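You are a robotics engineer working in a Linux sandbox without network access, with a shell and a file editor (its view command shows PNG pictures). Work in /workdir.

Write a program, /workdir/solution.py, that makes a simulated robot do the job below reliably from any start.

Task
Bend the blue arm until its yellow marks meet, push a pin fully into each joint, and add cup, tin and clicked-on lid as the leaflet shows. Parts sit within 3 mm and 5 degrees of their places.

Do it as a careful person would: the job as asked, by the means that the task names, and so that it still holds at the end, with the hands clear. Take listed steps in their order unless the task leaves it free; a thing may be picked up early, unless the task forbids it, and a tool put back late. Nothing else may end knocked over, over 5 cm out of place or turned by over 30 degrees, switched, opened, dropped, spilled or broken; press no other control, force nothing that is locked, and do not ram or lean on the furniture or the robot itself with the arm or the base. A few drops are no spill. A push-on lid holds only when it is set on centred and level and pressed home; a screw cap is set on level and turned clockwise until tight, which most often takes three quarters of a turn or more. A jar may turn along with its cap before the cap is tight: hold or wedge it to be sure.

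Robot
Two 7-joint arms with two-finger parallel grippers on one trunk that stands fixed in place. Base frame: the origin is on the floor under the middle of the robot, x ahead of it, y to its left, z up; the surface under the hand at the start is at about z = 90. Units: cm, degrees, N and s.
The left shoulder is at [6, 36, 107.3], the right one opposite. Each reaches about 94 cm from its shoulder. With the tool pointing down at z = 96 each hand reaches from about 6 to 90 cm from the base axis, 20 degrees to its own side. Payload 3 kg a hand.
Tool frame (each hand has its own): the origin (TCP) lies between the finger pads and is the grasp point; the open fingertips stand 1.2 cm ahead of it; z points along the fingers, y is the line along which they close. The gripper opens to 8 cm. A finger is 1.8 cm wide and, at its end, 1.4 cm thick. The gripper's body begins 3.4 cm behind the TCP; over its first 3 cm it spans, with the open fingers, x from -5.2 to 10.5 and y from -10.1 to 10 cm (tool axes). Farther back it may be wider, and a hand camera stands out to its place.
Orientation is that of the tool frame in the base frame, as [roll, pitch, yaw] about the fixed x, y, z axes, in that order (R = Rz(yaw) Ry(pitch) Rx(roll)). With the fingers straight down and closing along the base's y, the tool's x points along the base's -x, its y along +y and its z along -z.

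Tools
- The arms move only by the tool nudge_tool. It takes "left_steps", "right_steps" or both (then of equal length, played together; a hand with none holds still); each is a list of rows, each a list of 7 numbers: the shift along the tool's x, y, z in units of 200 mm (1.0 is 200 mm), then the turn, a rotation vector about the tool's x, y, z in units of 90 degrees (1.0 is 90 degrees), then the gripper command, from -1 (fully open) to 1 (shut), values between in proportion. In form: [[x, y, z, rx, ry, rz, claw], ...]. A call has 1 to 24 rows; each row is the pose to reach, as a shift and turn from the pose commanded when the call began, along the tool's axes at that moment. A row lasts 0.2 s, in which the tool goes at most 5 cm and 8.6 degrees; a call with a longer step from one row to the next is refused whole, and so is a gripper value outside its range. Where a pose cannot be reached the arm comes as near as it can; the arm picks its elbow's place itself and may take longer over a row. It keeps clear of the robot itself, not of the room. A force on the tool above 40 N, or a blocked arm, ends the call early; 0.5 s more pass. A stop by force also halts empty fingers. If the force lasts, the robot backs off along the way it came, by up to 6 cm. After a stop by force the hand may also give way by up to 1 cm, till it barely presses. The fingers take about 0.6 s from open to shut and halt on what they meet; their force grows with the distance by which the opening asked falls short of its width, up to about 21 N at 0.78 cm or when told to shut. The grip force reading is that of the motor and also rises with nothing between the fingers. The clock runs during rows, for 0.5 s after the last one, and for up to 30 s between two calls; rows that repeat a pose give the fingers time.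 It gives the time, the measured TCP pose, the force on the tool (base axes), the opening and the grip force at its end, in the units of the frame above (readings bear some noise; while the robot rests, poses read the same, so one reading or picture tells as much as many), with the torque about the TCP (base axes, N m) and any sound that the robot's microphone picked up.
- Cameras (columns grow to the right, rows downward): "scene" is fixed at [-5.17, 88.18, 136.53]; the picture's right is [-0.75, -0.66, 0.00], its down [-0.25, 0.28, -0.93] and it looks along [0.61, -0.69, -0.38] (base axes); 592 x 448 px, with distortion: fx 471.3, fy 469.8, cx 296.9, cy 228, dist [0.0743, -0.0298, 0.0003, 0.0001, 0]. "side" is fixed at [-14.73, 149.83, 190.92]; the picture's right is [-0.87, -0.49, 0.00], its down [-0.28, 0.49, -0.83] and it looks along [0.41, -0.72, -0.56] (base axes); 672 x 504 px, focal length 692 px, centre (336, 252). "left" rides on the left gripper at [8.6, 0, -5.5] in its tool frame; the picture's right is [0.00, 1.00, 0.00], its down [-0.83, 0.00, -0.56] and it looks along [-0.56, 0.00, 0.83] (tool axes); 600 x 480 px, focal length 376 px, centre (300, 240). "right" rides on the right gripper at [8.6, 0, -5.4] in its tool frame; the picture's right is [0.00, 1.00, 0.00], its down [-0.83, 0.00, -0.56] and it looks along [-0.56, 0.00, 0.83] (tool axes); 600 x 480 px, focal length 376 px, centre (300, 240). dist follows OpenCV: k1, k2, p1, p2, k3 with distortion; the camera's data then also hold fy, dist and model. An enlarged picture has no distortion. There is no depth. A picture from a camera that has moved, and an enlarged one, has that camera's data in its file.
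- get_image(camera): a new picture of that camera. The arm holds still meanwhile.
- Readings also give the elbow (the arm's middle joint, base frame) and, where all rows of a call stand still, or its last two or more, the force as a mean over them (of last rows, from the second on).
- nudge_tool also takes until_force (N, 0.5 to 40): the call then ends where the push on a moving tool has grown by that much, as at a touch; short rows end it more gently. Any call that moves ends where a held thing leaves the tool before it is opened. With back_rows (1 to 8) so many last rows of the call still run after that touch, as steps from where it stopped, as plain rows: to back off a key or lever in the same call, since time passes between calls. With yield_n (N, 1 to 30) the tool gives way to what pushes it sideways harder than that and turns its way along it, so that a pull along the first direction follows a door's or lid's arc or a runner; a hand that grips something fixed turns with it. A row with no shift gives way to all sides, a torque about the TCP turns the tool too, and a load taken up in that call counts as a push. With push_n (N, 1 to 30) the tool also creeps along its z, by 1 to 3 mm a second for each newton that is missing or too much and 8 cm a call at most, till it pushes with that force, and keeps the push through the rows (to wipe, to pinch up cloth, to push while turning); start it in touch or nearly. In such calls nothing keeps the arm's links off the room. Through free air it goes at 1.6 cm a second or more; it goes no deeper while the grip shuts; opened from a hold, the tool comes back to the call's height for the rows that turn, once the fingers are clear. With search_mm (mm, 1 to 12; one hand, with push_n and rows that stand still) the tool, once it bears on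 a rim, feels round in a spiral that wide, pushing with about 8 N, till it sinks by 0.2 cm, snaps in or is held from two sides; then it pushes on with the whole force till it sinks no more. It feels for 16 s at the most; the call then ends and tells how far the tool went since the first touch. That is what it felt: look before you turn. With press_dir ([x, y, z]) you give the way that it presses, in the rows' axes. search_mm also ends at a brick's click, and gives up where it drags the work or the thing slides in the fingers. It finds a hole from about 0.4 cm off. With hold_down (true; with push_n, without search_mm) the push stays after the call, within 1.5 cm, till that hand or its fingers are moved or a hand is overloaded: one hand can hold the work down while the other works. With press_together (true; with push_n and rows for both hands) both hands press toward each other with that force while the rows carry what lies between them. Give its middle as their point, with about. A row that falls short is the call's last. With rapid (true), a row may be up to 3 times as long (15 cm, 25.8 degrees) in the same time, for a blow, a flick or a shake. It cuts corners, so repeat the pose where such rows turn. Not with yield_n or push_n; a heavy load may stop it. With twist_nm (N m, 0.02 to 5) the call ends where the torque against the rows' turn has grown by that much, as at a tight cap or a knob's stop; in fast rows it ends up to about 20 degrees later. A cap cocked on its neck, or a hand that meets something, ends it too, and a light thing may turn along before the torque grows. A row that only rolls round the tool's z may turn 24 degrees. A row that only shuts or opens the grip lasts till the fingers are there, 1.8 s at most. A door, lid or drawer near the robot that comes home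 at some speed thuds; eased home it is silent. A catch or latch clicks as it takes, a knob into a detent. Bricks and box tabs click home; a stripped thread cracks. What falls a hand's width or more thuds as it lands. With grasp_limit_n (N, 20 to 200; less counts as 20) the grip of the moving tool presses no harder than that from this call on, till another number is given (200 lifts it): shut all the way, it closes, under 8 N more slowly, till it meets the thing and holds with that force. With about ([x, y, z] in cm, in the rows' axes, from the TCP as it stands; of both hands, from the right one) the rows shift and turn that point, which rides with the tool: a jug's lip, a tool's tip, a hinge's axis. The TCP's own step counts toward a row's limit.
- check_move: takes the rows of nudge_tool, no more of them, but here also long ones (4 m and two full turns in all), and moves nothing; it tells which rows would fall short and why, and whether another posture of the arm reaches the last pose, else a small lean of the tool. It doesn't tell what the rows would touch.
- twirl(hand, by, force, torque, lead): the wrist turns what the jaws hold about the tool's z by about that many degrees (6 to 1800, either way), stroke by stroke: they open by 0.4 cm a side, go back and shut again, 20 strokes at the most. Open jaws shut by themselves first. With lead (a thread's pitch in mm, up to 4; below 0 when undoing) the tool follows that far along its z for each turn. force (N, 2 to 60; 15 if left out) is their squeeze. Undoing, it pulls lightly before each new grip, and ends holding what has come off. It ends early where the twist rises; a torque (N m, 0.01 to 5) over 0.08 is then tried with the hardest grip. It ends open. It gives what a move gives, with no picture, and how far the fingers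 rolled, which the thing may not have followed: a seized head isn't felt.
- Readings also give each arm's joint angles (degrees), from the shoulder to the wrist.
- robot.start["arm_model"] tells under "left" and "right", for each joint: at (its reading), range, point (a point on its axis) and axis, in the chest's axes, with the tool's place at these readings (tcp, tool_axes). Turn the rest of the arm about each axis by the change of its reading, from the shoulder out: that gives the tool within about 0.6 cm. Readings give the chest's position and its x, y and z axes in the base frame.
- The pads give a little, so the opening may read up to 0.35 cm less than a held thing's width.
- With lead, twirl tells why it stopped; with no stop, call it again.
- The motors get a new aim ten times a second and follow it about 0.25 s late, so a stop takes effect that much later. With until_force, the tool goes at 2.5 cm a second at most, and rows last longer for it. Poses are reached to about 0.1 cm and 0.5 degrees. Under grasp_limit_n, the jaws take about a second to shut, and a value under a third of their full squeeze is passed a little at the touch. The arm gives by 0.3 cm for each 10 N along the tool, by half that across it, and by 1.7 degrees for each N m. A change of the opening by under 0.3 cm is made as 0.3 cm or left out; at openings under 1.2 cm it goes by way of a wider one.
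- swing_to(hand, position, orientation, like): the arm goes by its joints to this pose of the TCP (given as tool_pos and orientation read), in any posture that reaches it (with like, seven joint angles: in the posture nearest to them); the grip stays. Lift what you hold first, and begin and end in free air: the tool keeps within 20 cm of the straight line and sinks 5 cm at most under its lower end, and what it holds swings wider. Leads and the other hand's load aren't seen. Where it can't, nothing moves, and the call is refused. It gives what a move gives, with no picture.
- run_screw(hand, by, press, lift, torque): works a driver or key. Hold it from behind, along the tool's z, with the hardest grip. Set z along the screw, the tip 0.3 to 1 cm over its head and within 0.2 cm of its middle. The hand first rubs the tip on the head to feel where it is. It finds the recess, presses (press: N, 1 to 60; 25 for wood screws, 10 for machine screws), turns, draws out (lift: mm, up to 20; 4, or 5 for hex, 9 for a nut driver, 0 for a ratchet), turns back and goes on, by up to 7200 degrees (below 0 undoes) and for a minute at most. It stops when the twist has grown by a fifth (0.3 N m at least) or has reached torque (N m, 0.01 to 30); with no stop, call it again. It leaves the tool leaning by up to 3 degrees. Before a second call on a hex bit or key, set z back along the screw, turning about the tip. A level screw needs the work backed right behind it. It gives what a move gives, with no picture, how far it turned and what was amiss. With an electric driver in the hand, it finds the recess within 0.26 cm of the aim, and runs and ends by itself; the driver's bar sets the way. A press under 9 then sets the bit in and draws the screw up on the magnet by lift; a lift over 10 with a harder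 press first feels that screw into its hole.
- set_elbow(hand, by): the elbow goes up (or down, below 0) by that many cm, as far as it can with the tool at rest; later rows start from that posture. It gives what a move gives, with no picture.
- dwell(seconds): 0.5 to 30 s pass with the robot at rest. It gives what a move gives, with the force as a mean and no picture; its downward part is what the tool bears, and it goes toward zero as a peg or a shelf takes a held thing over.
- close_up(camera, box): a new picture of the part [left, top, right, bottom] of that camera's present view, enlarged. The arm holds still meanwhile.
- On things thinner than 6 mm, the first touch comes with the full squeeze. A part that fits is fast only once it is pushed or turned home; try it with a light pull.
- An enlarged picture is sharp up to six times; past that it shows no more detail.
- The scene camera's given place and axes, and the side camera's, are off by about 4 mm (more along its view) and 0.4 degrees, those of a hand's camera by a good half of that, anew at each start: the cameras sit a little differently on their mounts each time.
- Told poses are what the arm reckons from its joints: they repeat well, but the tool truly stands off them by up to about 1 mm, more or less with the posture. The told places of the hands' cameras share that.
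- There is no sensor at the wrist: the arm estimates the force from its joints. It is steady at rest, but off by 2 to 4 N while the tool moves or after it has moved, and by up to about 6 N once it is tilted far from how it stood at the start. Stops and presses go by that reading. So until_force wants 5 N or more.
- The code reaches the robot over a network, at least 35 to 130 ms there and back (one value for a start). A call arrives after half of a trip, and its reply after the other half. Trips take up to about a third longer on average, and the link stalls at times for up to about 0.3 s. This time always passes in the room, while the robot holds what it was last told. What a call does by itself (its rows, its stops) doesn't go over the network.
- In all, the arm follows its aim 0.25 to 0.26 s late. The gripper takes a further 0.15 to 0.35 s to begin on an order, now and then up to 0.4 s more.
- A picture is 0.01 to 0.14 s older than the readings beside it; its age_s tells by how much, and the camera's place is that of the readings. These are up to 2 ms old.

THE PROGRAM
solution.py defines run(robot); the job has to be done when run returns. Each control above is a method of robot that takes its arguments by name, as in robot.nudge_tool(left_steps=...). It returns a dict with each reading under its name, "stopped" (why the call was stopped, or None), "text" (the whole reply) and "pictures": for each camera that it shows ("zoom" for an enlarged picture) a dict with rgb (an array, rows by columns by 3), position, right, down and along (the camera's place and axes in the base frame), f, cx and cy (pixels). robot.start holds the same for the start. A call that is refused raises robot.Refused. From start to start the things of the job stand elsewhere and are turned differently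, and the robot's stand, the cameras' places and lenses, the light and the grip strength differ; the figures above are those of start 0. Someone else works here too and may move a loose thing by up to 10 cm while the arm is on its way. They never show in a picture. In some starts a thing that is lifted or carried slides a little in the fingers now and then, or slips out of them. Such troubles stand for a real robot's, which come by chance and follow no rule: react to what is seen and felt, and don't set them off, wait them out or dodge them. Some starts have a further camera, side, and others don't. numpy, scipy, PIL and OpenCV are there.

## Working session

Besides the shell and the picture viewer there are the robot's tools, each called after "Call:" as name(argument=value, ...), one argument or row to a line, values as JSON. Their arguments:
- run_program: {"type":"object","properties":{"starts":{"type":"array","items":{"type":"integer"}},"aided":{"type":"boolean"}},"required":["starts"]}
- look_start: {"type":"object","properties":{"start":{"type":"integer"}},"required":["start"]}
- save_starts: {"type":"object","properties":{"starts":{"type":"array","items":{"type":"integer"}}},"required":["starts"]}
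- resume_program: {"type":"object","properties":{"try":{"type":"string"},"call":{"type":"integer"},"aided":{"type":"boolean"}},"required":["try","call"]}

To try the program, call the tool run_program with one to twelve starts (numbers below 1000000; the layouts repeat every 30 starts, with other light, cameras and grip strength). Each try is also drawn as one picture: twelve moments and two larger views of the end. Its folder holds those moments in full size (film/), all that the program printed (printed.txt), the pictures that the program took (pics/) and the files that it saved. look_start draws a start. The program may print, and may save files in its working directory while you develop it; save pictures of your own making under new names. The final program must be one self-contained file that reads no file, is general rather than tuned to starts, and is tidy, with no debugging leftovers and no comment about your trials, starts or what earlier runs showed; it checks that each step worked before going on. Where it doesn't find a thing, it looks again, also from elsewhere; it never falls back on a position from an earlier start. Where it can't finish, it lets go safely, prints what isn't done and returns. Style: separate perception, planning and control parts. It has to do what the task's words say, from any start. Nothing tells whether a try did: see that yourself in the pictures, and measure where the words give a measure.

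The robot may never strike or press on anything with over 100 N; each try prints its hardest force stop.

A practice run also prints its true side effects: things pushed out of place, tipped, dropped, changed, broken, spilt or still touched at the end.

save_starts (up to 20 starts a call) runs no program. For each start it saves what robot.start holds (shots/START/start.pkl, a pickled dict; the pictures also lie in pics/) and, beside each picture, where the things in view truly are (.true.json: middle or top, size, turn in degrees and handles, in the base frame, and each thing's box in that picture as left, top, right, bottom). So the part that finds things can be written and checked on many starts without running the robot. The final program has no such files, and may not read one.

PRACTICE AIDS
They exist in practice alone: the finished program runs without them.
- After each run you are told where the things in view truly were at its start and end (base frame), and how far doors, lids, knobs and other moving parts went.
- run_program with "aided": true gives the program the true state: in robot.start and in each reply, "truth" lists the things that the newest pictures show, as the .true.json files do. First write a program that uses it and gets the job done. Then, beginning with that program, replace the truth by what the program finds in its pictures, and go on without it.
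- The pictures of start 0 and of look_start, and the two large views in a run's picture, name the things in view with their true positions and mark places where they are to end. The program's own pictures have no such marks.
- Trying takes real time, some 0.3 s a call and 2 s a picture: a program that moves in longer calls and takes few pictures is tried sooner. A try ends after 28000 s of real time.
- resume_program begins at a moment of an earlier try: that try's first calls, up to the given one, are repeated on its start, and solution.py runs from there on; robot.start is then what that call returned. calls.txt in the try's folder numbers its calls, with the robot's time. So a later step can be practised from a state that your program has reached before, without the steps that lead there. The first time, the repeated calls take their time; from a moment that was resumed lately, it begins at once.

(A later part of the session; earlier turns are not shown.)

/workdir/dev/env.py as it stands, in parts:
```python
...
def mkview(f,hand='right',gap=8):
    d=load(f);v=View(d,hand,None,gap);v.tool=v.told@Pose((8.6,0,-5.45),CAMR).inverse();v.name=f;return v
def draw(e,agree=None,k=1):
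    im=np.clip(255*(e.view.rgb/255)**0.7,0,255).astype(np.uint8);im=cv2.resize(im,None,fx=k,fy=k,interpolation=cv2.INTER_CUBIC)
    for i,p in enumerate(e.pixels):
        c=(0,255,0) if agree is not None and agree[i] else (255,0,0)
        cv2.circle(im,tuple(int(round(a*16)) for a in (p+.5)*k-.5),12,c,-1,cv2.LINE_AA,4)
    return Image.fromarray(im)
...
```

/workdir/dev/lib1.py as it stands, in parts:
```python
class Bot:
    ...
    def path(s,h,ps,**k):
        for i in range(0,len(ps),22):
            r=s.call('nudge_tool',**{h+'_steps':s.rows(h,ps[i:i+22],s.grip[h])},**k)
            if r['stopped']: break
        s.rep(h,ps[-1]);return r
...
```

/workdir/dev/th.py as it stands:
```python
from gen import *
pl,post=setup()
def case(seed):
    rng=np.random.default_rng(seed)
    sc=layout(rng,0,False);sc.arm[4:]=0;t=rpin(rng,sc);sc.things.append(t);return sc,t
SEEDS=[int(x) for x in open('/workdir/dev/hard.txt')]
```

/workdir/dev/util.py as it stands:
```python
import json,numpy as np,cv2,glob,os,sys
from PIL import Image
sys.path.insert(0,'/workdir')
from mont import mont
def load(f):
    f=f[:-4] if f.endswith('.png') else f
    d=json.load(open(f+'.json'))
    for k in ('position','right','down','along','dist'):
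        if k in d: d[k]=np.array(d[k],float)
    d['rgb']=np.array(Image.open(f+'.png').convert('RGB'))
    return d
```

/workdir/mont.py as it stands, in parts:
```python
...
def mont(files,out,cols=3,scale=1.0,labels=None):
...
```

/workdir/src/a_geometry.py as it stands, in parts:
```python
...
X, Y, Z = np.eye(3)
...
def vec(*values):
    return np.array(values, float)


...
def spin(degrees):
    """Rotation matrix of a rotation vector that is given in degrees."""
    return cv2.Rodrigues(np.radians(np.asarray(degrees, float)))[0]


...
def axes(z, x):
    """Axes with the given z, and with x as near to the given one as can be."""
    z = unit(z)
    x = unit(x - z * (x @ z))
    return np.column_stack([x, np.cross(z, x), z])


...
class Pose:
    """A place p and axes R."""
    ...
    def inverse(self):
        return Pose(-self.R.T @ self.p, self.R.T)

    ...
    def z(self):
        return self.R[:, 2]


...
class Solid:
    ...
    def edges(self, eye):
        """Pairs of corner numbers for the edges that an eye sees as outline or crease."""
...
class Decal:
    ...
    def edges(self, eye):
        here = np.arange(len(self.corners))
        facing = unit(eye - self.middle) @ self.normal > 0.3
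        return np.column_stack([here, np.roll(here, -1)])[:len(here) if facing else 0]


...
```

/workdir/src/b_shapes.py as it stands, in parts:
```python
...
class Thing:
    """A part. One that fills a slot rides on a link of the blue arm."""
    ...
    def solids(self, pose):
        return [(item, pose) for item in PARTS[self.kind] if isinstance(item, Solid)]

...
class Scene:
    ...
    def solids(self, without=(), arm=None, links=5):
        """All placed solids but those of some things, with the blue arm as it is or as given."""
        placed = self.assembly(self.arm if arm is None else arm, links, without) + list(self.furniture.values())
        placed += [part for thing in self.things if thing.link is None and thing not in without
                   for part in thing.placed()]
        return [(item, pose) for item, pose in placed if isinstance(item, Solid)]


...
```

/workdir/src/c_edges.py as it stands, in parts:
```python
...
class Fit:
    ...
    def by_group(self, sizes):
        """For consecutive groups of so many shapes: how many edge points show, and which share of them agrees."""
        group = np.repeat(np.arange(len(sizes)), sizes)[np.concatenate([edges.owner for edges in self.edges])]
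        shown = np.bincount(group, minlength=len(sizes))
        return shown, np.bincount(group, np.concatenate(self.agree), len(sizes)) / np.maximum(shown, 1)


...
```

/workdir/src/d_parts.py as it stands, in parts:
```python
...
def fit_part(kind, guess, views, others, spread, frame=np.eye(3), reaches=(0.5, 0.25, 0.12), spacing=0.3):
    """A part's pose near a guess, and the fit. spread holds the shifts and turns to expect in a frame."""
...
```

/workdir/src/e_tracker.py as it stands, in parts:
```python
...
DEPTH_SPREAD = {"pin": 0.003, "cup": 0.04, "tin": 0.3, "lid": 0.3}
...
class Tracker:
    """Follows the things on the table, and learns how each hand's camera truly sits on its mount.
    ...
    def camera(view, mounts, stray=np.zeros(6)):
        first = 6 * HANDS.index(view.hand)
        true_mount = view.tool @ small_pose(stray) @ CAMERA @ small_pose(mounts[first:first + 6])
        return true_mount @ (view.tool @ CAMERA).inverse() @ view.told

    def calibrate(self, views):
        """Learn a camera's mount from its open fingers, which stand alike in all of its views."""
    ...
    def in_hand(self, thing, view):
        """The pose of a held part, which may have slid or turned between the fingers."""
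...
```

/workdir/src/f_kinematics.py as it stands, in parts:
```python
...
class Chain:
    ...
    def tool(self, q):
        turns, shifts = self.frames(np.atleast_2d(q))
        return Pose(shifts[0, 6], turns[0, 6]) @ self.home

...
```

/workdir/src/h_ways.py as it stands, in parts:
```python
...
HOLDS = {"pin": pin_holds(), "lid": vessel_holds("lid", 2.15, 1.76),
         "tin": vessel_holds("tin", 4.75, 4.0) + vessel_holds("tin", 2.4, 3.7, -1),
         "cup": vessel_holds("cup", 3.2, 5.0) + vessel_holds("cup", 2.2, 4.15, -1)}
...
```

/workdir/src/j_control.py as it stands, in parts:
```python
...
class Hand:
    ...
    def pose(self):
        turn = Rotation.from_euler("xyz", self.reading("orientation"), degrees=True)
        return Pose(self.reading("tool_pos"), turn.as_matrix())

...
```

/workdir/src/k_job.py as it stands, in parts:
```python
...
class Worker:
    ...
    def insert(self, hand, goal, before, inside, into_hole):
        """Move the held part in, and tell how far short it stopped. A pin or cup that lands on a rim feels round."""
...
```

View /workdir/runs/036_start14/film.png

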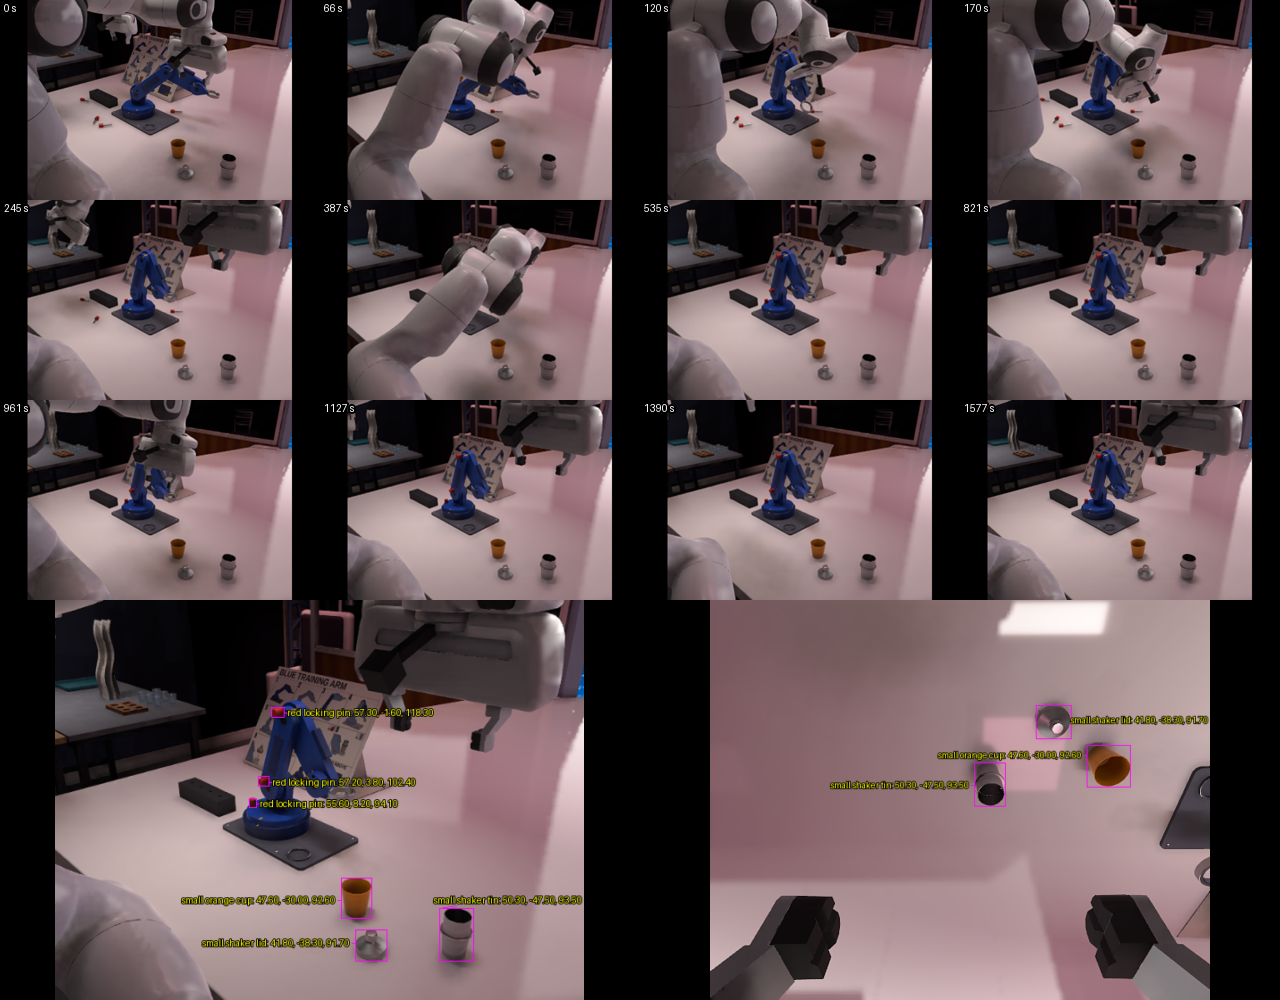

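```bash
cd /workdir; cp solution.py dev/solution_036.py; ls runs/036_start14 runs/036_start14/film; ls runs/036_start14/pics | wc -l; sed -n 1,260p runs/036_start14/calls.txt | awk '{printf "%s:%s:%s  ", $1,$2,substr($4,1,5)} END{print ""}'
```

```text
runs/036_start14:
calls.txt
film
film.png
pics
printed.txt
solution.py

runs/036_start14/film:
00_0s.png
01_66s.png
02_120s.png
03_170s.png
04_245s.png
05_387s.png
06_535s.png
07_821s.png
08_961s.png
09_1127s.png
10_1390s.png
11_1577s.png
574
1:1.4:nudge  2:3.0:nudge  3:6.0:swing  4:7.4:swing  5:8.5:nudge  6:8.6:get_i  7:10.4:swing  8:10.4:get_i  9:12.0:swing  10:12.1:get_i  11:14.9:swing  12:16.8:swing  13:18.7:nudge  14:18.8:get_i  15:20.9:swing  16:20.9:get_i  17:23.1:swing  18:23.2:get_i  19:53.9:swing  20:57.5:swing  21:57.6:get_i  22:59.8:nudge  23:61.4:nudge  24:63.8:nudge  25:65.5:nudge  26:68.9:nudge  27:70.4:nudge  28:72.0:nudge  29:75.1:swing  30:76.7:nudge  31:76.7:get_i  32:79.7:swing  33:82.1:swing  34:82.1:get_i  35:84.1:nudge  36:85.5:nudge  37:88.0:nudge  38:89.6:nudge  39:92.7:nudge  40:93.7:nudge  41:95.7:nudge  42:97.2:nudge  43:100.6:swing  44:102.5:swing  45:102.5:get_i  46:106.4:swing  47:106.5:get_i  48:108.8:nudge  49:110.1:nudge  50:112.7:nudge  51:114.2:nudge  52:119.6:nudge  53:120.4:nudge  54:121.3:nudge  55:123.5:nudge  56:125.1:nudge  57:128.6:swing  58:130.2:nudge  59:130.2:get_i  60:134.0:swing  61:136.8:swing  62:136.8:get_i  63:138.6:nudge  64:140.2:nudge  65:142.7:nudge  66:144.8:nudge  67:149.4:nudge  68:150.3:nudge  69:151.9:nudge  70:153.4:nudge  71:156.4:swing  72:157.6:nudge  73:157.6:get_i  74:161.5:swing  75:161.6:get_i  76:163.6:nudge  77:164.9:nudge  78:167.3:nudge  79:169.0:nudge  80:170.2:nudge  81:171.2:nudge  82:172.7:nudge  83:174.4:nudge  84:177.5:swing  85:178.6:nudge  86:178.7:get_i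  87:182.1:swing  88:184.6:swing  89:184.6:get_i  90:186.9:nudge  91:190.8:nudge  92:190.9:get_i  93:193.7:nudge  94:195.2:nudge  95:198.2:nudge  96:198.2:get_i  97:198.7:close  98:201.8:swing  99:204.1:swing  100:204.2:get_i  101:204.6:close  102:208.5:nudge  103:208.5:get_i  104:209.8:nudge  105:214.2:nudge  106:215.8:nudge  107:217.7:nudge  108:219.3:nudge  109:223.6:nudge  110:224.8:nudge  111:226.9:nudge  112:229.2:swing  113:231.9:swing  114:234.6:swing  115:237.2:swing  116:239.2:swing  117:240.8:nudge  118:240.8:get_i  119:244.9:swing  120:246.7:swing  121:250.0:swing  122:252.2:swing  123:253.7:swing  124:255.5:nudge  125:255.5:get_i  126:258.0:nudge  127:261.9:nudge  128:262.0:get_i  129:264.8:nudge  130:266.4:nudge  131:269.3:nudge  132:269.4:get_i  133:269.7:close  134:277.0:swing  135:278.2:swing  136:278.3:get_i  137:278.8:close  138:282.9:nudge  139:283.0:get_i  140:284.4:nudge  141:288.8:nudge  142:290.4:nudge  143:292.3:nudge  144:293.9:nudge  145:298.0:nudge  146:299.9:nudge  147:302.0:nudge  148:304.8:swing  149:306.7:swing  150:308.8:swing  151:311.5:swing  152:311.6:get_i  153:315.4:swing  154:318.4:swing  155:318.5:get_i  156:320.6:nudge  157:325.4:nudge  158:325.5:get_i  159:328.8:nudge  160:330.5:nudge  161:333.5:nudge  162:333.5:get_i  163:333.8:close  164:337.5:swing  165:340.6:swing  166:340.6:get_i  167:341.1:close  168:347.1:nudge  169:348.7:nudge  170:348.8:get_i  171:350.1:nudge  172:354.7:nudge  173:356.2:nudge  174:358.2:nudge  175:360.0:nudge  176:364.7:nudge  177:366.1:nudge  178:368.4:nudge  179:370.4:swing  180:372.3:swing  181:374.1:swing  182:376.0:nudge  183:376.1:get_i  184:384.3:swing  185:387.0:swing  186:387.0:get_i  187:389.3:nudge  188:393.2:nudge  189:393.3:get_i  190:396.0:nudge  191:397.6:nudge  192:400.5:nudge  193:400.6:get_i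  194:400.9:close  195:403.9:swing  196:405.6:swing  197:408.7:swing  198:409.9:swing  199:410.0:get_i  200:410.3:close  201:414.1:nudge  202:414.1:get_i  203:415.3:nudge  204:418.7:nudge  205:420.3:nudge  206:422.8:nudge  207:424.6:nudge  208:424.6:get_i  209:428.1:swing  210:428.2:get_i  211:430.3:nudge  212:434.3:nudge  213:434.3:get_i  214:437.1:nudge  215:438.6:nudge  216:441.6:nudge  217:441.6:get_i  218:442.0:close  219:444.4:swing  220:444.5:get_i  221:444.9:close  222:448.8:nudge  223:448.9:get_i  224:450.3:nudge  225:454.9:nudge  226:456.4:nudge  227:458.4:nudge  228:460.1:nudge  229:464.3:nudge  230:465.6:nudge  231:467.8:nudge  232:470.5:swing  233:472.2:nudge  234:472.3:get_i  235:475.1:swing  236:475.1:get_i  237:477.9:swing  238:480.9:swing  239:483.6:nudge  240:483.6:get_i  241:485.7:swing  242:485.7:get_i  243:487.4:swing  244:487.5:get_i  245:490.6:swing  246:493.5:swing  247:493.6:get_i  248:497.2:swing  249:499.7:swing  250:499.8:get_i  251:502.9:swing  252:504.8:swing  253:504.9:get_i  254:507.0:swing  255:507.0:get_i  256:509.2:swing  257:511.0:swing  258:511.1:get_i  259:515.4:swing  260:517.6:swing  
```

```bash
cd /workdir; cat mont.py; ls runs/036_start14/pics | grep png | awk -F_ '$1+0>=150 && $1+0<=250' | tr '\n' ' '; ls runs/036_start14/pics | grep png | head -70 | tail -50 | tr '\n' ' '
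```

```text
import sys
from PIL import Image, ImageDraw
def mont(files,out,cols=3,scale=1.0,labels=None):
    ims=[Image.open(f).convert('RGB') if isinstance(f,str) else f for f in files]
    ims=[i.resize((int(i.width*scale),int(i.height*scale)),Image.LANCZOS) for i in ims]
    w=max(i.width for i in ims);h=max(i.height for i in ims)
    rows=(len(ims)+cols-1)//cols
    M=Image.new('RGB',(w*cols,h*rows))
    d=ImageDraw.Draw(M)
    for k,i in enumerate(ims):
        M.paste(i,((k%cols)*w,(k//cols)*h))
        l=labels[k] if labels else (files[k][-32:] if isinstance(files[k],str) else str(k))
        d.text(((k%cols)*w+3,(k//cols)*h+3),l,fill=(255,255,0))
    M.save(out)
if __name__=='__main__':
    mont(sys.argv[4:],sys.argv[1],int(sys.argv[2]),float(sys.argv[3]))
151_right.png 155_right.png 159_right.png 160_zoom.png 164_right.png 165_zoom.png 167_right.png 182_left.png 185_left.png 189_left.png 193_left.png 194_zoom.png 198_left.png 199_zoom.png 203_left.png 217_right.png 221_right.png 224_right.png 228_right.png 229_zoom.png 235_right.png 236_zoom.png 238_right.png 244_right.png 246_right.png 250_right.png 110_right.png 113_right.png 118_right.png 119_zoom.png 123_right.png 124_zoom.png 126_right.png 143_left.png 151_right.png 155_right.png 159_right.png 160_zoom.png 164_right.png 165_zoom.png 167_right.png 182_left.png 185_left.png 189_left.png 193_left.png 194_zoom.png 198_left.png 199_zoom.png 203_left.png 217_right.png 221_right.png 224_right.png 228_right.png 229_zoom.png 235_right.png 236_zoom.png 238_right.png 244_right.png 246_right.png 250_right.png 254_right.png 255_zoom.png 257_right.png 258_zoom.png 260_right.png 272_right.png 274_right.png 279_left.png 281_left.png 283_left.png 286_right.png 289_left.png 292_right.png 295_right.png 298_left.png 302_right.png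 
```

```bash
cd /workdir; P=runs/036_start14/pics; python3 mont.py /tmp/m.png 4 0.6 $P/217_right.png $P/221_right.png $P/224_right.png $P/228_right.png $P/229_zoom.png $P/235_right.png $P/236_zoom.png $P/238_right.png $P/244_right.png $P/246_right.png $P/250_right.png $P/254_right.png $P/255_zoom.png $P/257_right.png $P/258_zoom.png $P/260_right.png $P/272_right.png $P/274_right.png $P/279_left.png $P/281_left.png
```

```text
(no output)
```

View /tmp/m.png

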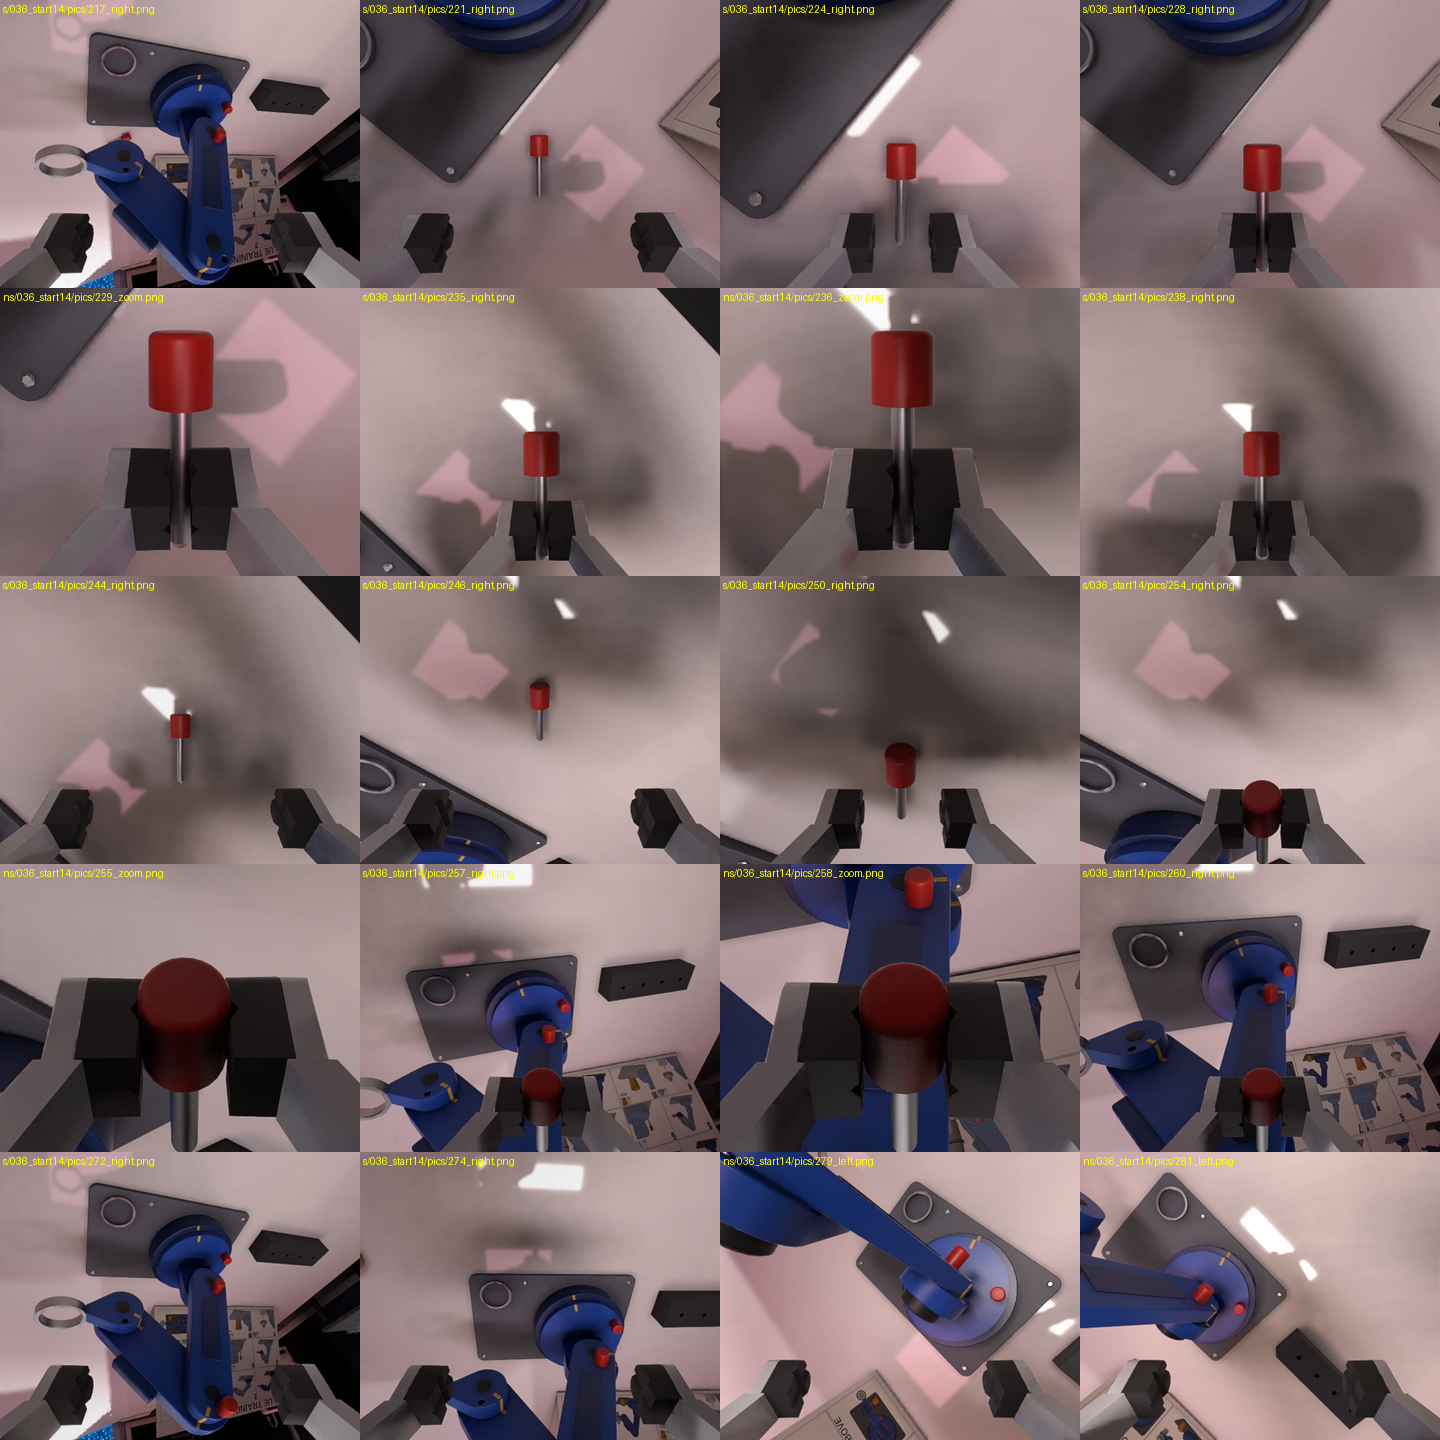

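```bash
cd /workdir; P=runs/036_start14/pics; python3 mont.py /tmp/m.png 3 0.8 $P/182_left.png $P/185_left.png $P/189_left.png $P/193_left.png $P/194_zoom.png $P/198_left.png $P/199_zoom.png $P/203_left.png $P/217_right.png; cat $P/203_left.json | head -40
```

```text
{"position": [45.5, 0.65, 127.32], "right": [0.0064, -0.9658, 0.259], "down": [-0.6443, -0.2021, -0.7377], "along": [0.7648, -0.1621, -0.6235], "f": 376.0, "cx": 300.0, "cy": 240.0, "age_s": 0.125}
```

View /tmp/m.png

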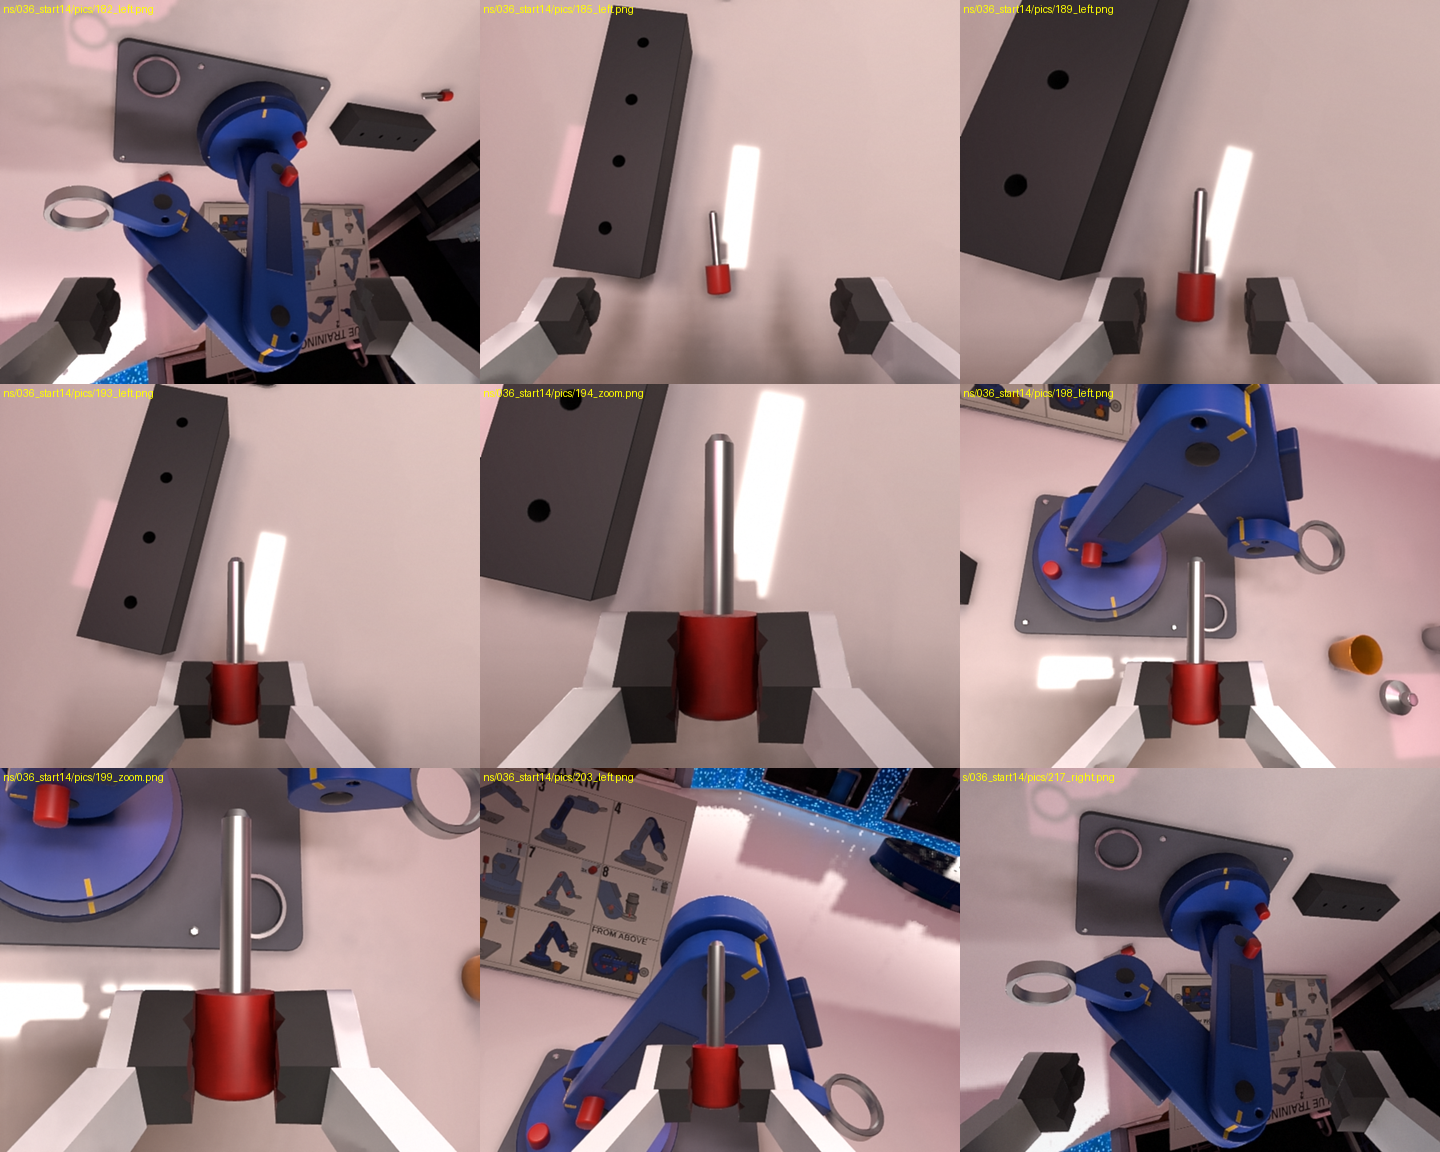

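```bash
cd /workdir; cat dev/th5.py; cat dev/env.py | head -60; cat dev/handview.py | head -40; cat runs/036_start14/pics/198_left.json runs/036_start14/pics/199_zoom.json; ls runs/036_start14/pics | head -30
```

```text
from th import *
for s in (519,990,158,194,287,436,546,672,740,1027,1382):
    sc,t=case(s);L=sc.furniture['leaflet'][1]
    txt=f"{s} base {sc.arm[:2]} pin {(t.pose(Z*1.8)-sc.arm[:3])[:2].round(0)} leaf {(L.p-sc.arm[:3])[:2].round(0)} {azimuth(L.R[:,0]):.0f} shifts {len(free_shifts(sc,t))}"
    for ang in ((0,0,0,0),(30,30,-60,45),(0,30,-60,45),(-40,30,-60,45)):
        sc.arm[4:]=ang
        w=pl.clear_ways(pusher_probes(sc,t));r=[len(pl.reachable(h,w,post(h),300,6)) for h in HANDS]
        txt+=f' | {len(w)} {r} p{len(Transfers(pl,sc,post).picks([t],HOLDS["pin"]))}'
    print(txt,flush=True)
from util import *
import pickle
for f in sorted(glob.glob('/workdir/src/*.py')): exec(compile(open(f).read(),f,'exec'))
def start(s): return pickle.load(open(f'/workdir/shots/{s}/start.pkl','rb'))
def chains(s):
    st=start(s);ch=Pose(st['chest position'],np.array(st['chest axes']).T)
    return {h:Chain(st['arm_model'][h],ch) for h in HANDS}
CAMR=np.column_stack([[0,1,0],unit([-0.8265,0,-0.5629]),unit([-0.5629,0,0.8265])])
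def mkview(f,hand='right',gap=8):
    d=load(f);v=View(d,hand,None,gap);v.tool=v.told@Pose((8.6,0,-5.45),CAMR).inverse();v.name=f;return v
def draw(e,agree=None,k=1):
    im=np.clip(255*(e.view.rgb/255)**0.7,0,255).astype(np.uint8);im=cv2.resize(im,None,fx=k,fy=k,interpolation=cv2.INTER_CUBIC)
    for i,p in enumerate(e.pixels):
        c=(0,255,0) if agree is not None and agree[i] else (255,0,0)
        cv2.circle(im,tuple(int(round(a*16)) for a in (p+.5)*k-.5),12,c,-1,cv2.LINE_AA,4)
    return Image.fromarray(im)
def log(*a): pass
from fitshape import *
B='/workdir/runs/004_start1/pics/'
m=np.load('cam.npy')[:6]
def ortho(f,tool,axis,val):
    v=mkview(B+f);v.camera=v.told@small_pose(m)
    u,z=np.meshgrid(np.arange(-13,13,1/30),np.arange(-19,3,1/30))
    P=np.stack([u,np.full_like(u,val),z],-1) if axis=='y' else np.stack([np.full_like(u,val),u,z],-1)
    im=v.sample(v.project(tool(P)));im=np.clip(255*(im/255)**.5,0,255).astype(np.uint8)
    for k in range(-12,13,2):
        cv2.line(im,((k+13)*30,0),((k+13)*30,659),(0,160,0));cv2.putText(im,str(k),((k+13)*30+2,655),0,.4,(255,255,0))
    for k in range(-18,3,2):
        cv2.line(im,(0,(k+19)*30),(779,(k+19)*30),(0,160,0));cv2.putText(im,str(k),(2,(k+19)*30-2),0,.4,(255,255,0))
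    return Image.fromarray(im)
D=np.diag([-1.,1,-1])
mont([ortho('044_right',Pose((45,15,118),D),'y',-1.3),ortho('048_right',Pose((45,15,118),spin(Z*-90)@D),'x',-4.5)],'/tmp/m.png',2)
{"position": [46.41, 1.17, 128.6], "right": [0.0024, -0.9653, 0.2613], "down": [-0.961, -0.0745, -0.2665], "along": [0.2767, -0.2505, -0.9278], "f": 376.0, "cx": 300.0, "cy": 240.0, "age_s": 0.124}{"position": [46.49, 1.21, 128.61], "right": [0.0026, -0.9657, 0.2597], "down": [-0.9611, -0.0741, -0.266], "along": [0.2761, -0.249, -0.9283], "f": 654.0, "cx": 303.5, "cy": 92.2, "age_s": 0.131}000_left.json
000_left.png
000_right.json
000_right.png
000_scene.json
000_scene.png
000_side.json
000_side.png
007_right.json
007_right.png
009_right.json
009_right.png
012_right.json
012_right.png
017_left.json
017_left.png
019_left.json
019_left.png
021_left.json
021_left.png
025_right.json
025_right.png
038_right.json
038_right.png
042_left.json
042_left.png
056_right.json
056_right.png
059_right.json
059_right.png
```

```bash
cd /workdir/dev; cat > ih1.py <<'EOF'
from env import *
B='/workdir/runs/036_start14/pics/'
tr=Tracker()
tr.calibrate([mkview(B+f'{n:03d}_left','left') for n in (17,19,21)])
print(tr.mounts[:6].round(2))
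tr.scene.arm=vec(58.5,3.5,90,0,0,0,0,0)
hold=[h for h in HOLDS['pin'] if h.width==1.6 and abs(h.seat.z[0]-1)<1e-3][0]
seat=hold.seat
print(seat.p,seat.z)
ims=[]
for n in (194,199):
    v=mkview(B+f'{n}_zoom','left',1.5);v.camera=tr.camera(v,tr.mounts)
    t=Thing('pin',v.tool@seat);tr.scene.things=[t]
    pivot=t.pose(Z*0);sight=Pose(pivot,axes(pivot-v.camera.p,v.tool.R[:,1]))
    for shift,turn in [*itertools.product((0,-.5,.5),(0,-12,12)),*itertools.product((0,),(-25,25,-38,38))]:
        g=sight@Pose(Y*shift,spin(X*turn))@sight.inverse()@t.pose
        p,f=fit_part('pin',g,[v],tr.scene.solids([t]),(0.05,0.4,DEPTH_SPREAD['pin'],8,1,1),sight.R,(0.5,.25,.12,.08),.12)
        q=v.tool.inverse()@p
        print(n,shift,turn,q.p.round(2),round(math.degrees(math.atan2(q.z[2],q.z[0])),1),f.count,round(f.quality,2),round(f.count*f.quality,1),f.by_group([1,1]))
        if shift==0 and turn in (0,-38,38): ims.append(draw(f.edges[0],f.agree[0]))
    p=tr.in_hand(t,v);seat=v.tool.inverse()@p
    print('->',seat.p.round(2),seat.z.round(2))
import sys;sys.path.insert(0,'/workdir')
from mont import mont
mont(ims,'/tmp/m.png',3,0.8,labels=[str(i) for i in range(len(ims))])
EOF
python3 ih1.py
```

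```text
[ 0.15  0.08  0.15 -0.03  0.05  0.02]
[6.2547776e-17 0.0000000e+00 6.3000000e-01] [1. 0. 0.]
194 0 0 [-0.03  0.    0.59] 2.4 62 0.58 36.3 (array([25, 81]), array([0.6       , 0.58024691]))
194 0 -12 [-0.06 -0.    0.54] 7.9 62 0.57 35.3 (array([29, 80]), array([0.48275862, 0.6       ]))
194 0 12 [-0.08 -0.02  0.52] -13.3 65 0.61 39.5 (array([25, 82]), array([0.6      , 0.6097561]))
194 -0.5 0 [0.23 0.01 0.96] -2.3 62 0.52 32.3 (array([37, 82]), array([0.18918919, 0.67073171]))
194 -0.5 -12 [0.2  0.02 0.92] 28.6 63 0.52 32.8 (array([41, 80]), array([0.2195122, 0.675    ]))
194 -0.5 12 [ 0.23 -0.    0.96] -4.5 59 0.5 29.5 (array([36, 82]), array([0.19444444, 0.63414634]))
194 0.5 0 [-0.09 -0.02  0.51] -11.8 67 0.62 41.6 (array([26, 82]), array([0.61538462, 0.62195122]))
194 0.5 -12 [-0.12 -0.    0.46] 1.8 57 0.53 30.4 (array([26, 81]), array([0.34615385, 0.59259259]))
194 0.5 12 [-0.11 -0.    0.48] -18.7 76 0.69 52.5 (array([26, 84]), array([0.61538462, 0.71428571]))
194 0 -25 [-0.01  0.01  0.61] 42.5 80 0.71 56.6 (array([33, 80]), array([0.63636364, 0.7375    ]))
194 0 25 [-0.15 -0.04  0.42] -24.6 88 0.74 65.1 (array([39, 80]), array([0.61538462, 0.8       ]))
194 0 -38 [-0.11  0.01  0.47] 51.9 88 0.78 68.5 (array([45, 68]), array([0.53333333, 0.94117647]))
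194 0 38 [-0.23  0.03  0.31] -26.0 112 0.85 95.0 (array([52, 80]), array([0.73076923, 0.925     ]))
-> [-0.23  0.03  0.31] [ 0.9   0.02 -0.44]
199 0 0 [-0.2   0.06  0.36] -30.2 88 0.81 71.0 (array([29, 80]), array([0.55172414, 0.9       ]))
199 0 -12 [-0.13  0.09  0.46] -20.8 83 0.78 65.0 (array([26, 80]), array([0.61538462, 0.8375    ]))
199 0 12 [-0.06 -0.    0.56] -34.6 26 0.46 11.9 (array([33, 24]), array([0.45454545, 0.45833333]))
199 -0.5 0 [-0.14  0.12  0.44] -22.8 95 0.8 75.8 (array([39, 80]), array([0.61538462, 0.8875    ]))
199 -0.5 -12 [-0.08  0.15  0.54] -11.2 83 0.7 58.4 (array([36, 82]), array([0.58333333, 0.75609756]))
199 -0.5 12 [-0.24  0.04  0.29] -25.3 110 0.83 91.7 (array([52, 80]), array([0.69230769, 0.925     ]))
199 0.5 0 [-0.24  0.04  0.29] -38.4 68 0.51 34.8 (array([53, 80]), array([0.11320755, 0.775     ]))
199 0.5 -12 [-0.6   0.07 -0.26] -13.1 77 0.68 52.5 (array([29, 84]), array([0.20689655, 0.8452381 ]))
199 0.5 12 [-0.18  0.02  0.38] -29.7 120 0.9 108.3 (array([53, 80]), array([0.83018868, 0.95      ]))
199 0 -25 [-0.08  0.14  0.54] -11.0 84 0.71 59.8 (array([36, 82]), array([0.63888889, 0.74390244]))
199 0 25 [-0.09  0.08  0.53] -46.8 73 0.72 52.8 (array([29, 72]), array([0.65517241, 0.75      ]))
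199 0 -38 [-0.07  0.14  0.56] -5.7 74 0.64 47.6 (array([33, 82]), array([0.60606061, 0.65853659]))
199 0 38 [-0.09  0.07  0.52] -47.4 65 0.68 44.5 (array([25, 70]), array([0.6       , 0.71428571]))
-> [-0.18  0.02  0.38] [ 0.87  0.01 -0.49]
```

View /tmp/m.png

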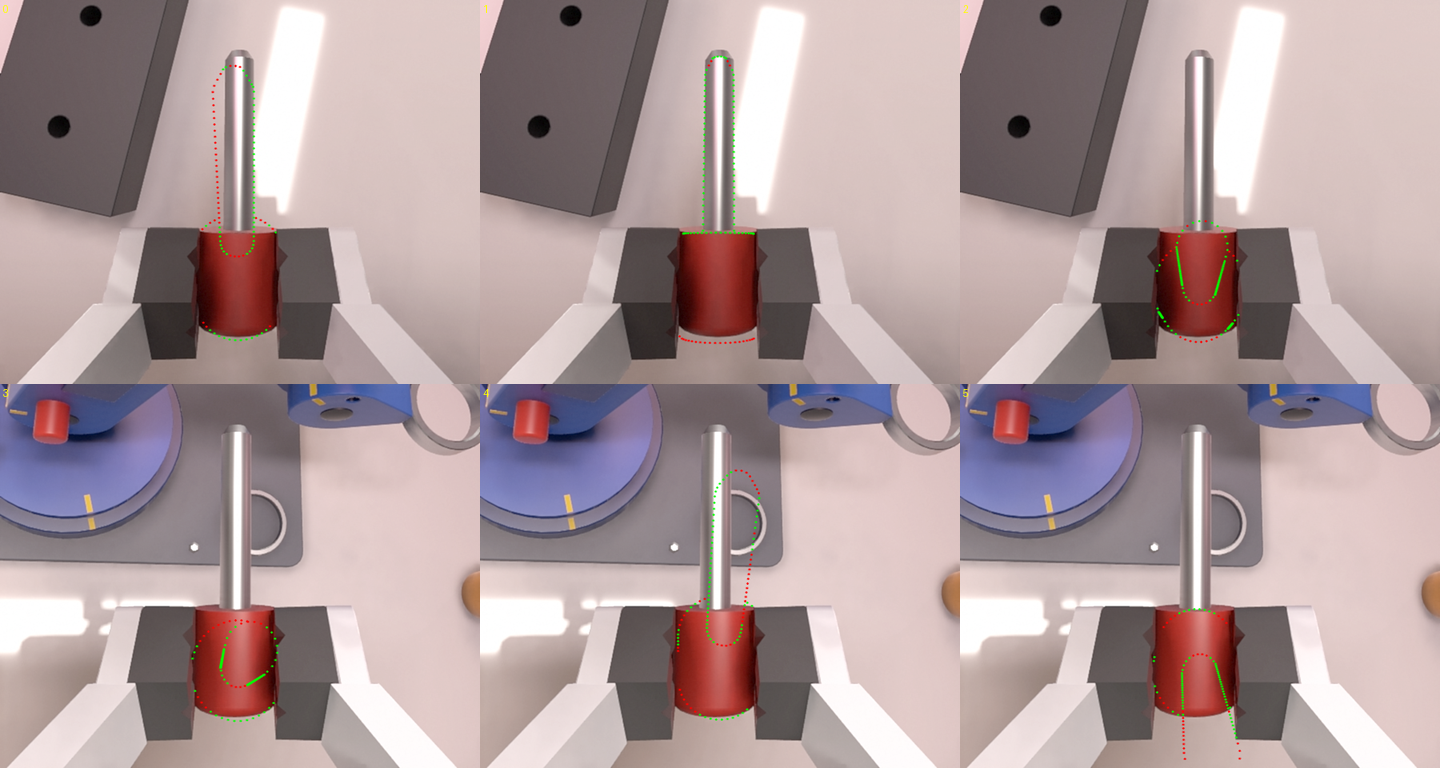

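```bash
cd /workdir/dev; cat > ih1.py <<'EOF'
from env import *
B='/workdir/runs/036_start14/pics/'
tr=Tracker()
tr.calibrate([mkview(B+f'{n:03d}_left','left') for n in (17,19,21)])
print(tr.mounts[:6].round(2))
tr.scene.arm=vec(58.5,3.5,90,0,0,0,0,0)
for n in ('189_left','193_left','198_left','203_left'):
    v=mkview(B+n,'left');print(n,v.tool.p.round(2),v.tool.z.round(2),(X@v.tool.R).round(2))
v=mkview(B+'193_left','left')
hold=min([h for h in HOLDS['pin'] if h.width==1.6 and h.seat.z[0]>0],key=lambda h:abs((v.tool.R@h.seat.z)[2]))
seat=hold.seat
print(seat.p,seat.z)
ims=[]
for n in (194,199):
    v=mkview(B+f'{n}_zoom','left',1.5);v.camera=tr.camera(v,tr.mounts)
    t=Thing('pin',v.tool@seat);tr.scene.things=[t]
    pivot=t.pose(Z*0);sight=Pose(pivot,axes(pivot-v.camera.p,v.tool.R[:,1]))
    for shift,turn in [*itertools.product((0,-.5,.5),(0,-12,12)),*itertools.product((0,),(-25,25,-38,38))]:
        g=sight@Pose(Y*shift,spin(X*turn))@sight.inverse()@t.pose
        p,f=fit_part('pin',g,[v],tr.scene.solids([t]),(0.05,0.4,DEPTH_SPREAD['pin'],8,1,1),sight.R,(0.5,.25,.12,.08),.12)
        q=v.tool.inverse()@p
        print(n,shift,turn,q.p.round(2),round(math.degrees(math.atan2(q.z[2],q.z[0])),1),f.count,round(f.quality,2),round(f.count*f.quality,1),f.by_group([1,1]))
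        if shift==0 and turn in (0,-38,38): ims.append(draw(f.edges[0],f.agree[0]))
    p=tr.in_hand(t,v);seat=v.tool.inverse()@p
    print('->',seat.p.round(2),seat.z.round(2))
import sys;sys.path.insert(0,'/workdir')
from mont import mont
mont(ims,'/tmp/m.png',3,0.8,labels=[str(i) for i in range(len(ims))])
EOF
python3 ih1.py
```

```text
[ 0.15  0.08  0.15 -0.03  0.05  0.02]
189_left [48.09 34.58 93.95] [ 0.19 -0.68 -0.7 ] [ 0.19 -0.96  0.19]
193_left [ 48.14  34.6  101.48] [ 0.15 -0.69 -0.7 ] [ 0.15 -0.98  0.15]
198_left [ 45.11  -1.47 118.85] [ 0.77 -0.17 -0.62] [0.64 0.   0.77]
203_left [ 50.04  -1.68 118.51] [ 0.99 -0.02 -0.1 ] [0.1  0.01 0.99]
[-0.33928932  0.          0.65928932] [0.70710678 0.         0.70710678]
194 0 0 [-0.32  0.    0.69] 49.5 108 0.96 103.2 (array([45, 68]), array([1.        , 0.92647059]))
194 0 -12 [-0.34 -0.14  0.66] 55.0 71 0.63 45.0 (array([44, 68]), array([0.86363636, 0.48529412]))
194 0 12 [-0.32  0.    0.68] 49.2 93 0.82 76.5 (array([45, 68]), array([0.75555556, 0.86764706]))
194 -0.5 0 [-0.32  0.    0.69] 49.5 108 0.96 103.2 (array([45, 68]), array([1.        , 0.92647059]))
194 -0.5 -12 [-0.32  0.    0.69] 49.8 108 0.96 103.2 (array([45, 68]), array([1.        , 0.92647059]))
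194 -0.5 12 [-0.31  0.    0.7 ] 50.9 108 0.97 105.1 (array([37, 74]), array([0.97297297, 0.97297297]))
194 0.5 0 [-0.56  0.    0.34] 48.2 66 0.58 38.2 (array([38, 76]), array([0.10526316, 0.81578947]))
194 0.5 -12 [-0.42  0.01  0.54] 69.2 68 0.62 42.4 (array([43, 66]), array([0.3255814 , 0.81818182]))
194 0.5 12 [-0.41  0.    0.55] 40.2 73 0.65 47.2 (array([33, 80]), array([0.18181818, 0.8375    ]))
194 0 -25 [-0.32  0.02  0.69] 66.7 93 0.85 79.3 (array([43, 66]), array([0.8372093 , 0.86363636]))
194 0 25 [-0.28  0.    0.74] 44.1 109 0.96 104.2 (array([34, 80]), array([1.    , 0.9375]))
194 0 -38 [-0.27 -0.    0.76] 84.7 61 0.6 36.8 (array([39, 62]), array([0.61538462, 0.59677419]))
194 0 38 [-0.32  0.    0.69] 13.3 72 0.67 48.0 (array([28, 80]), array([0.57142857, 0.7       ]))
-> [-0.32  0.    0.69] [0.65 0.   0.76]
199 0 0 [-0.34  0.01  0.66] 56.2 95 0.88 83.6 (array([42, 66]), array([0.80952381, 0.92424242]))
199 0 -12 [-0.37  0.01  0.62] 59.9 93 0.83 77.2 (array([45, 67]), array([0.73333333, 0.89552239]))
199 0 12 [-0.35  0.02  0.65] 57.3 92 0.84 76.9 (array([44, 66]), array([0.72727273, 0.90909091]))
199 -0.5 0 [-0.31  0.01  0.7 ] 50.3 111 0.98 109.0 (array([45, 68]), array([1.        , 0.97058824]))
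199 -0.5 -12 [-0.3   0.02  0.71] 60.5 91 0.8 72.6 (array([46, 68]), array([0.60869565, 0.92647059]))
199 -0.5 12 [-0.31  0.01  0.7 ] 51.2 110 0.99 109.0 (array([37, 74]), array([1.        , 0.98648649]))
199 0.5 0 [-0.27 -0.    0.76] 81.7 81 0.78 63.1 (array([40, 64]), array([0.625, 0.875]))
199 0.5 -12 [-0.42  0.    0.54] 76.2 74 0.69 51.2 (array([41, 66]), array([0.3902439 , 0.87878788]))
199 0.5 12 [-0.37  0.02  0.61] 59.5 78 0.7 54.3 (array([45, 67]), array([0.35555556, 0.92537313]))
199 0 -25 [-0.27  0.    0.75] 80.6 82 0.78 64.0 (array([41, 64]), array([0.63414634, 0.875     ]))
199 0 25 [-0.28 -0.    0.74] 44.4 108 0.96 103.2 (array([37, 76]), array([1.        , 0.93421053]))
199 0 -38 [-0.26  0.01  0.78] 94.0 79 0.8 63.0 (array([39, 60]), array([0.58974359, 0.93333333]))
199 0 38 [-0.26  0.13  0.78] 9.3 56 0.5 27.8 (array([33, 80]), array([0.45454545, 0.5125    ]))
-> [-0.31  0.01  0.7 ] [ 0.64 -0.    0.77]
```

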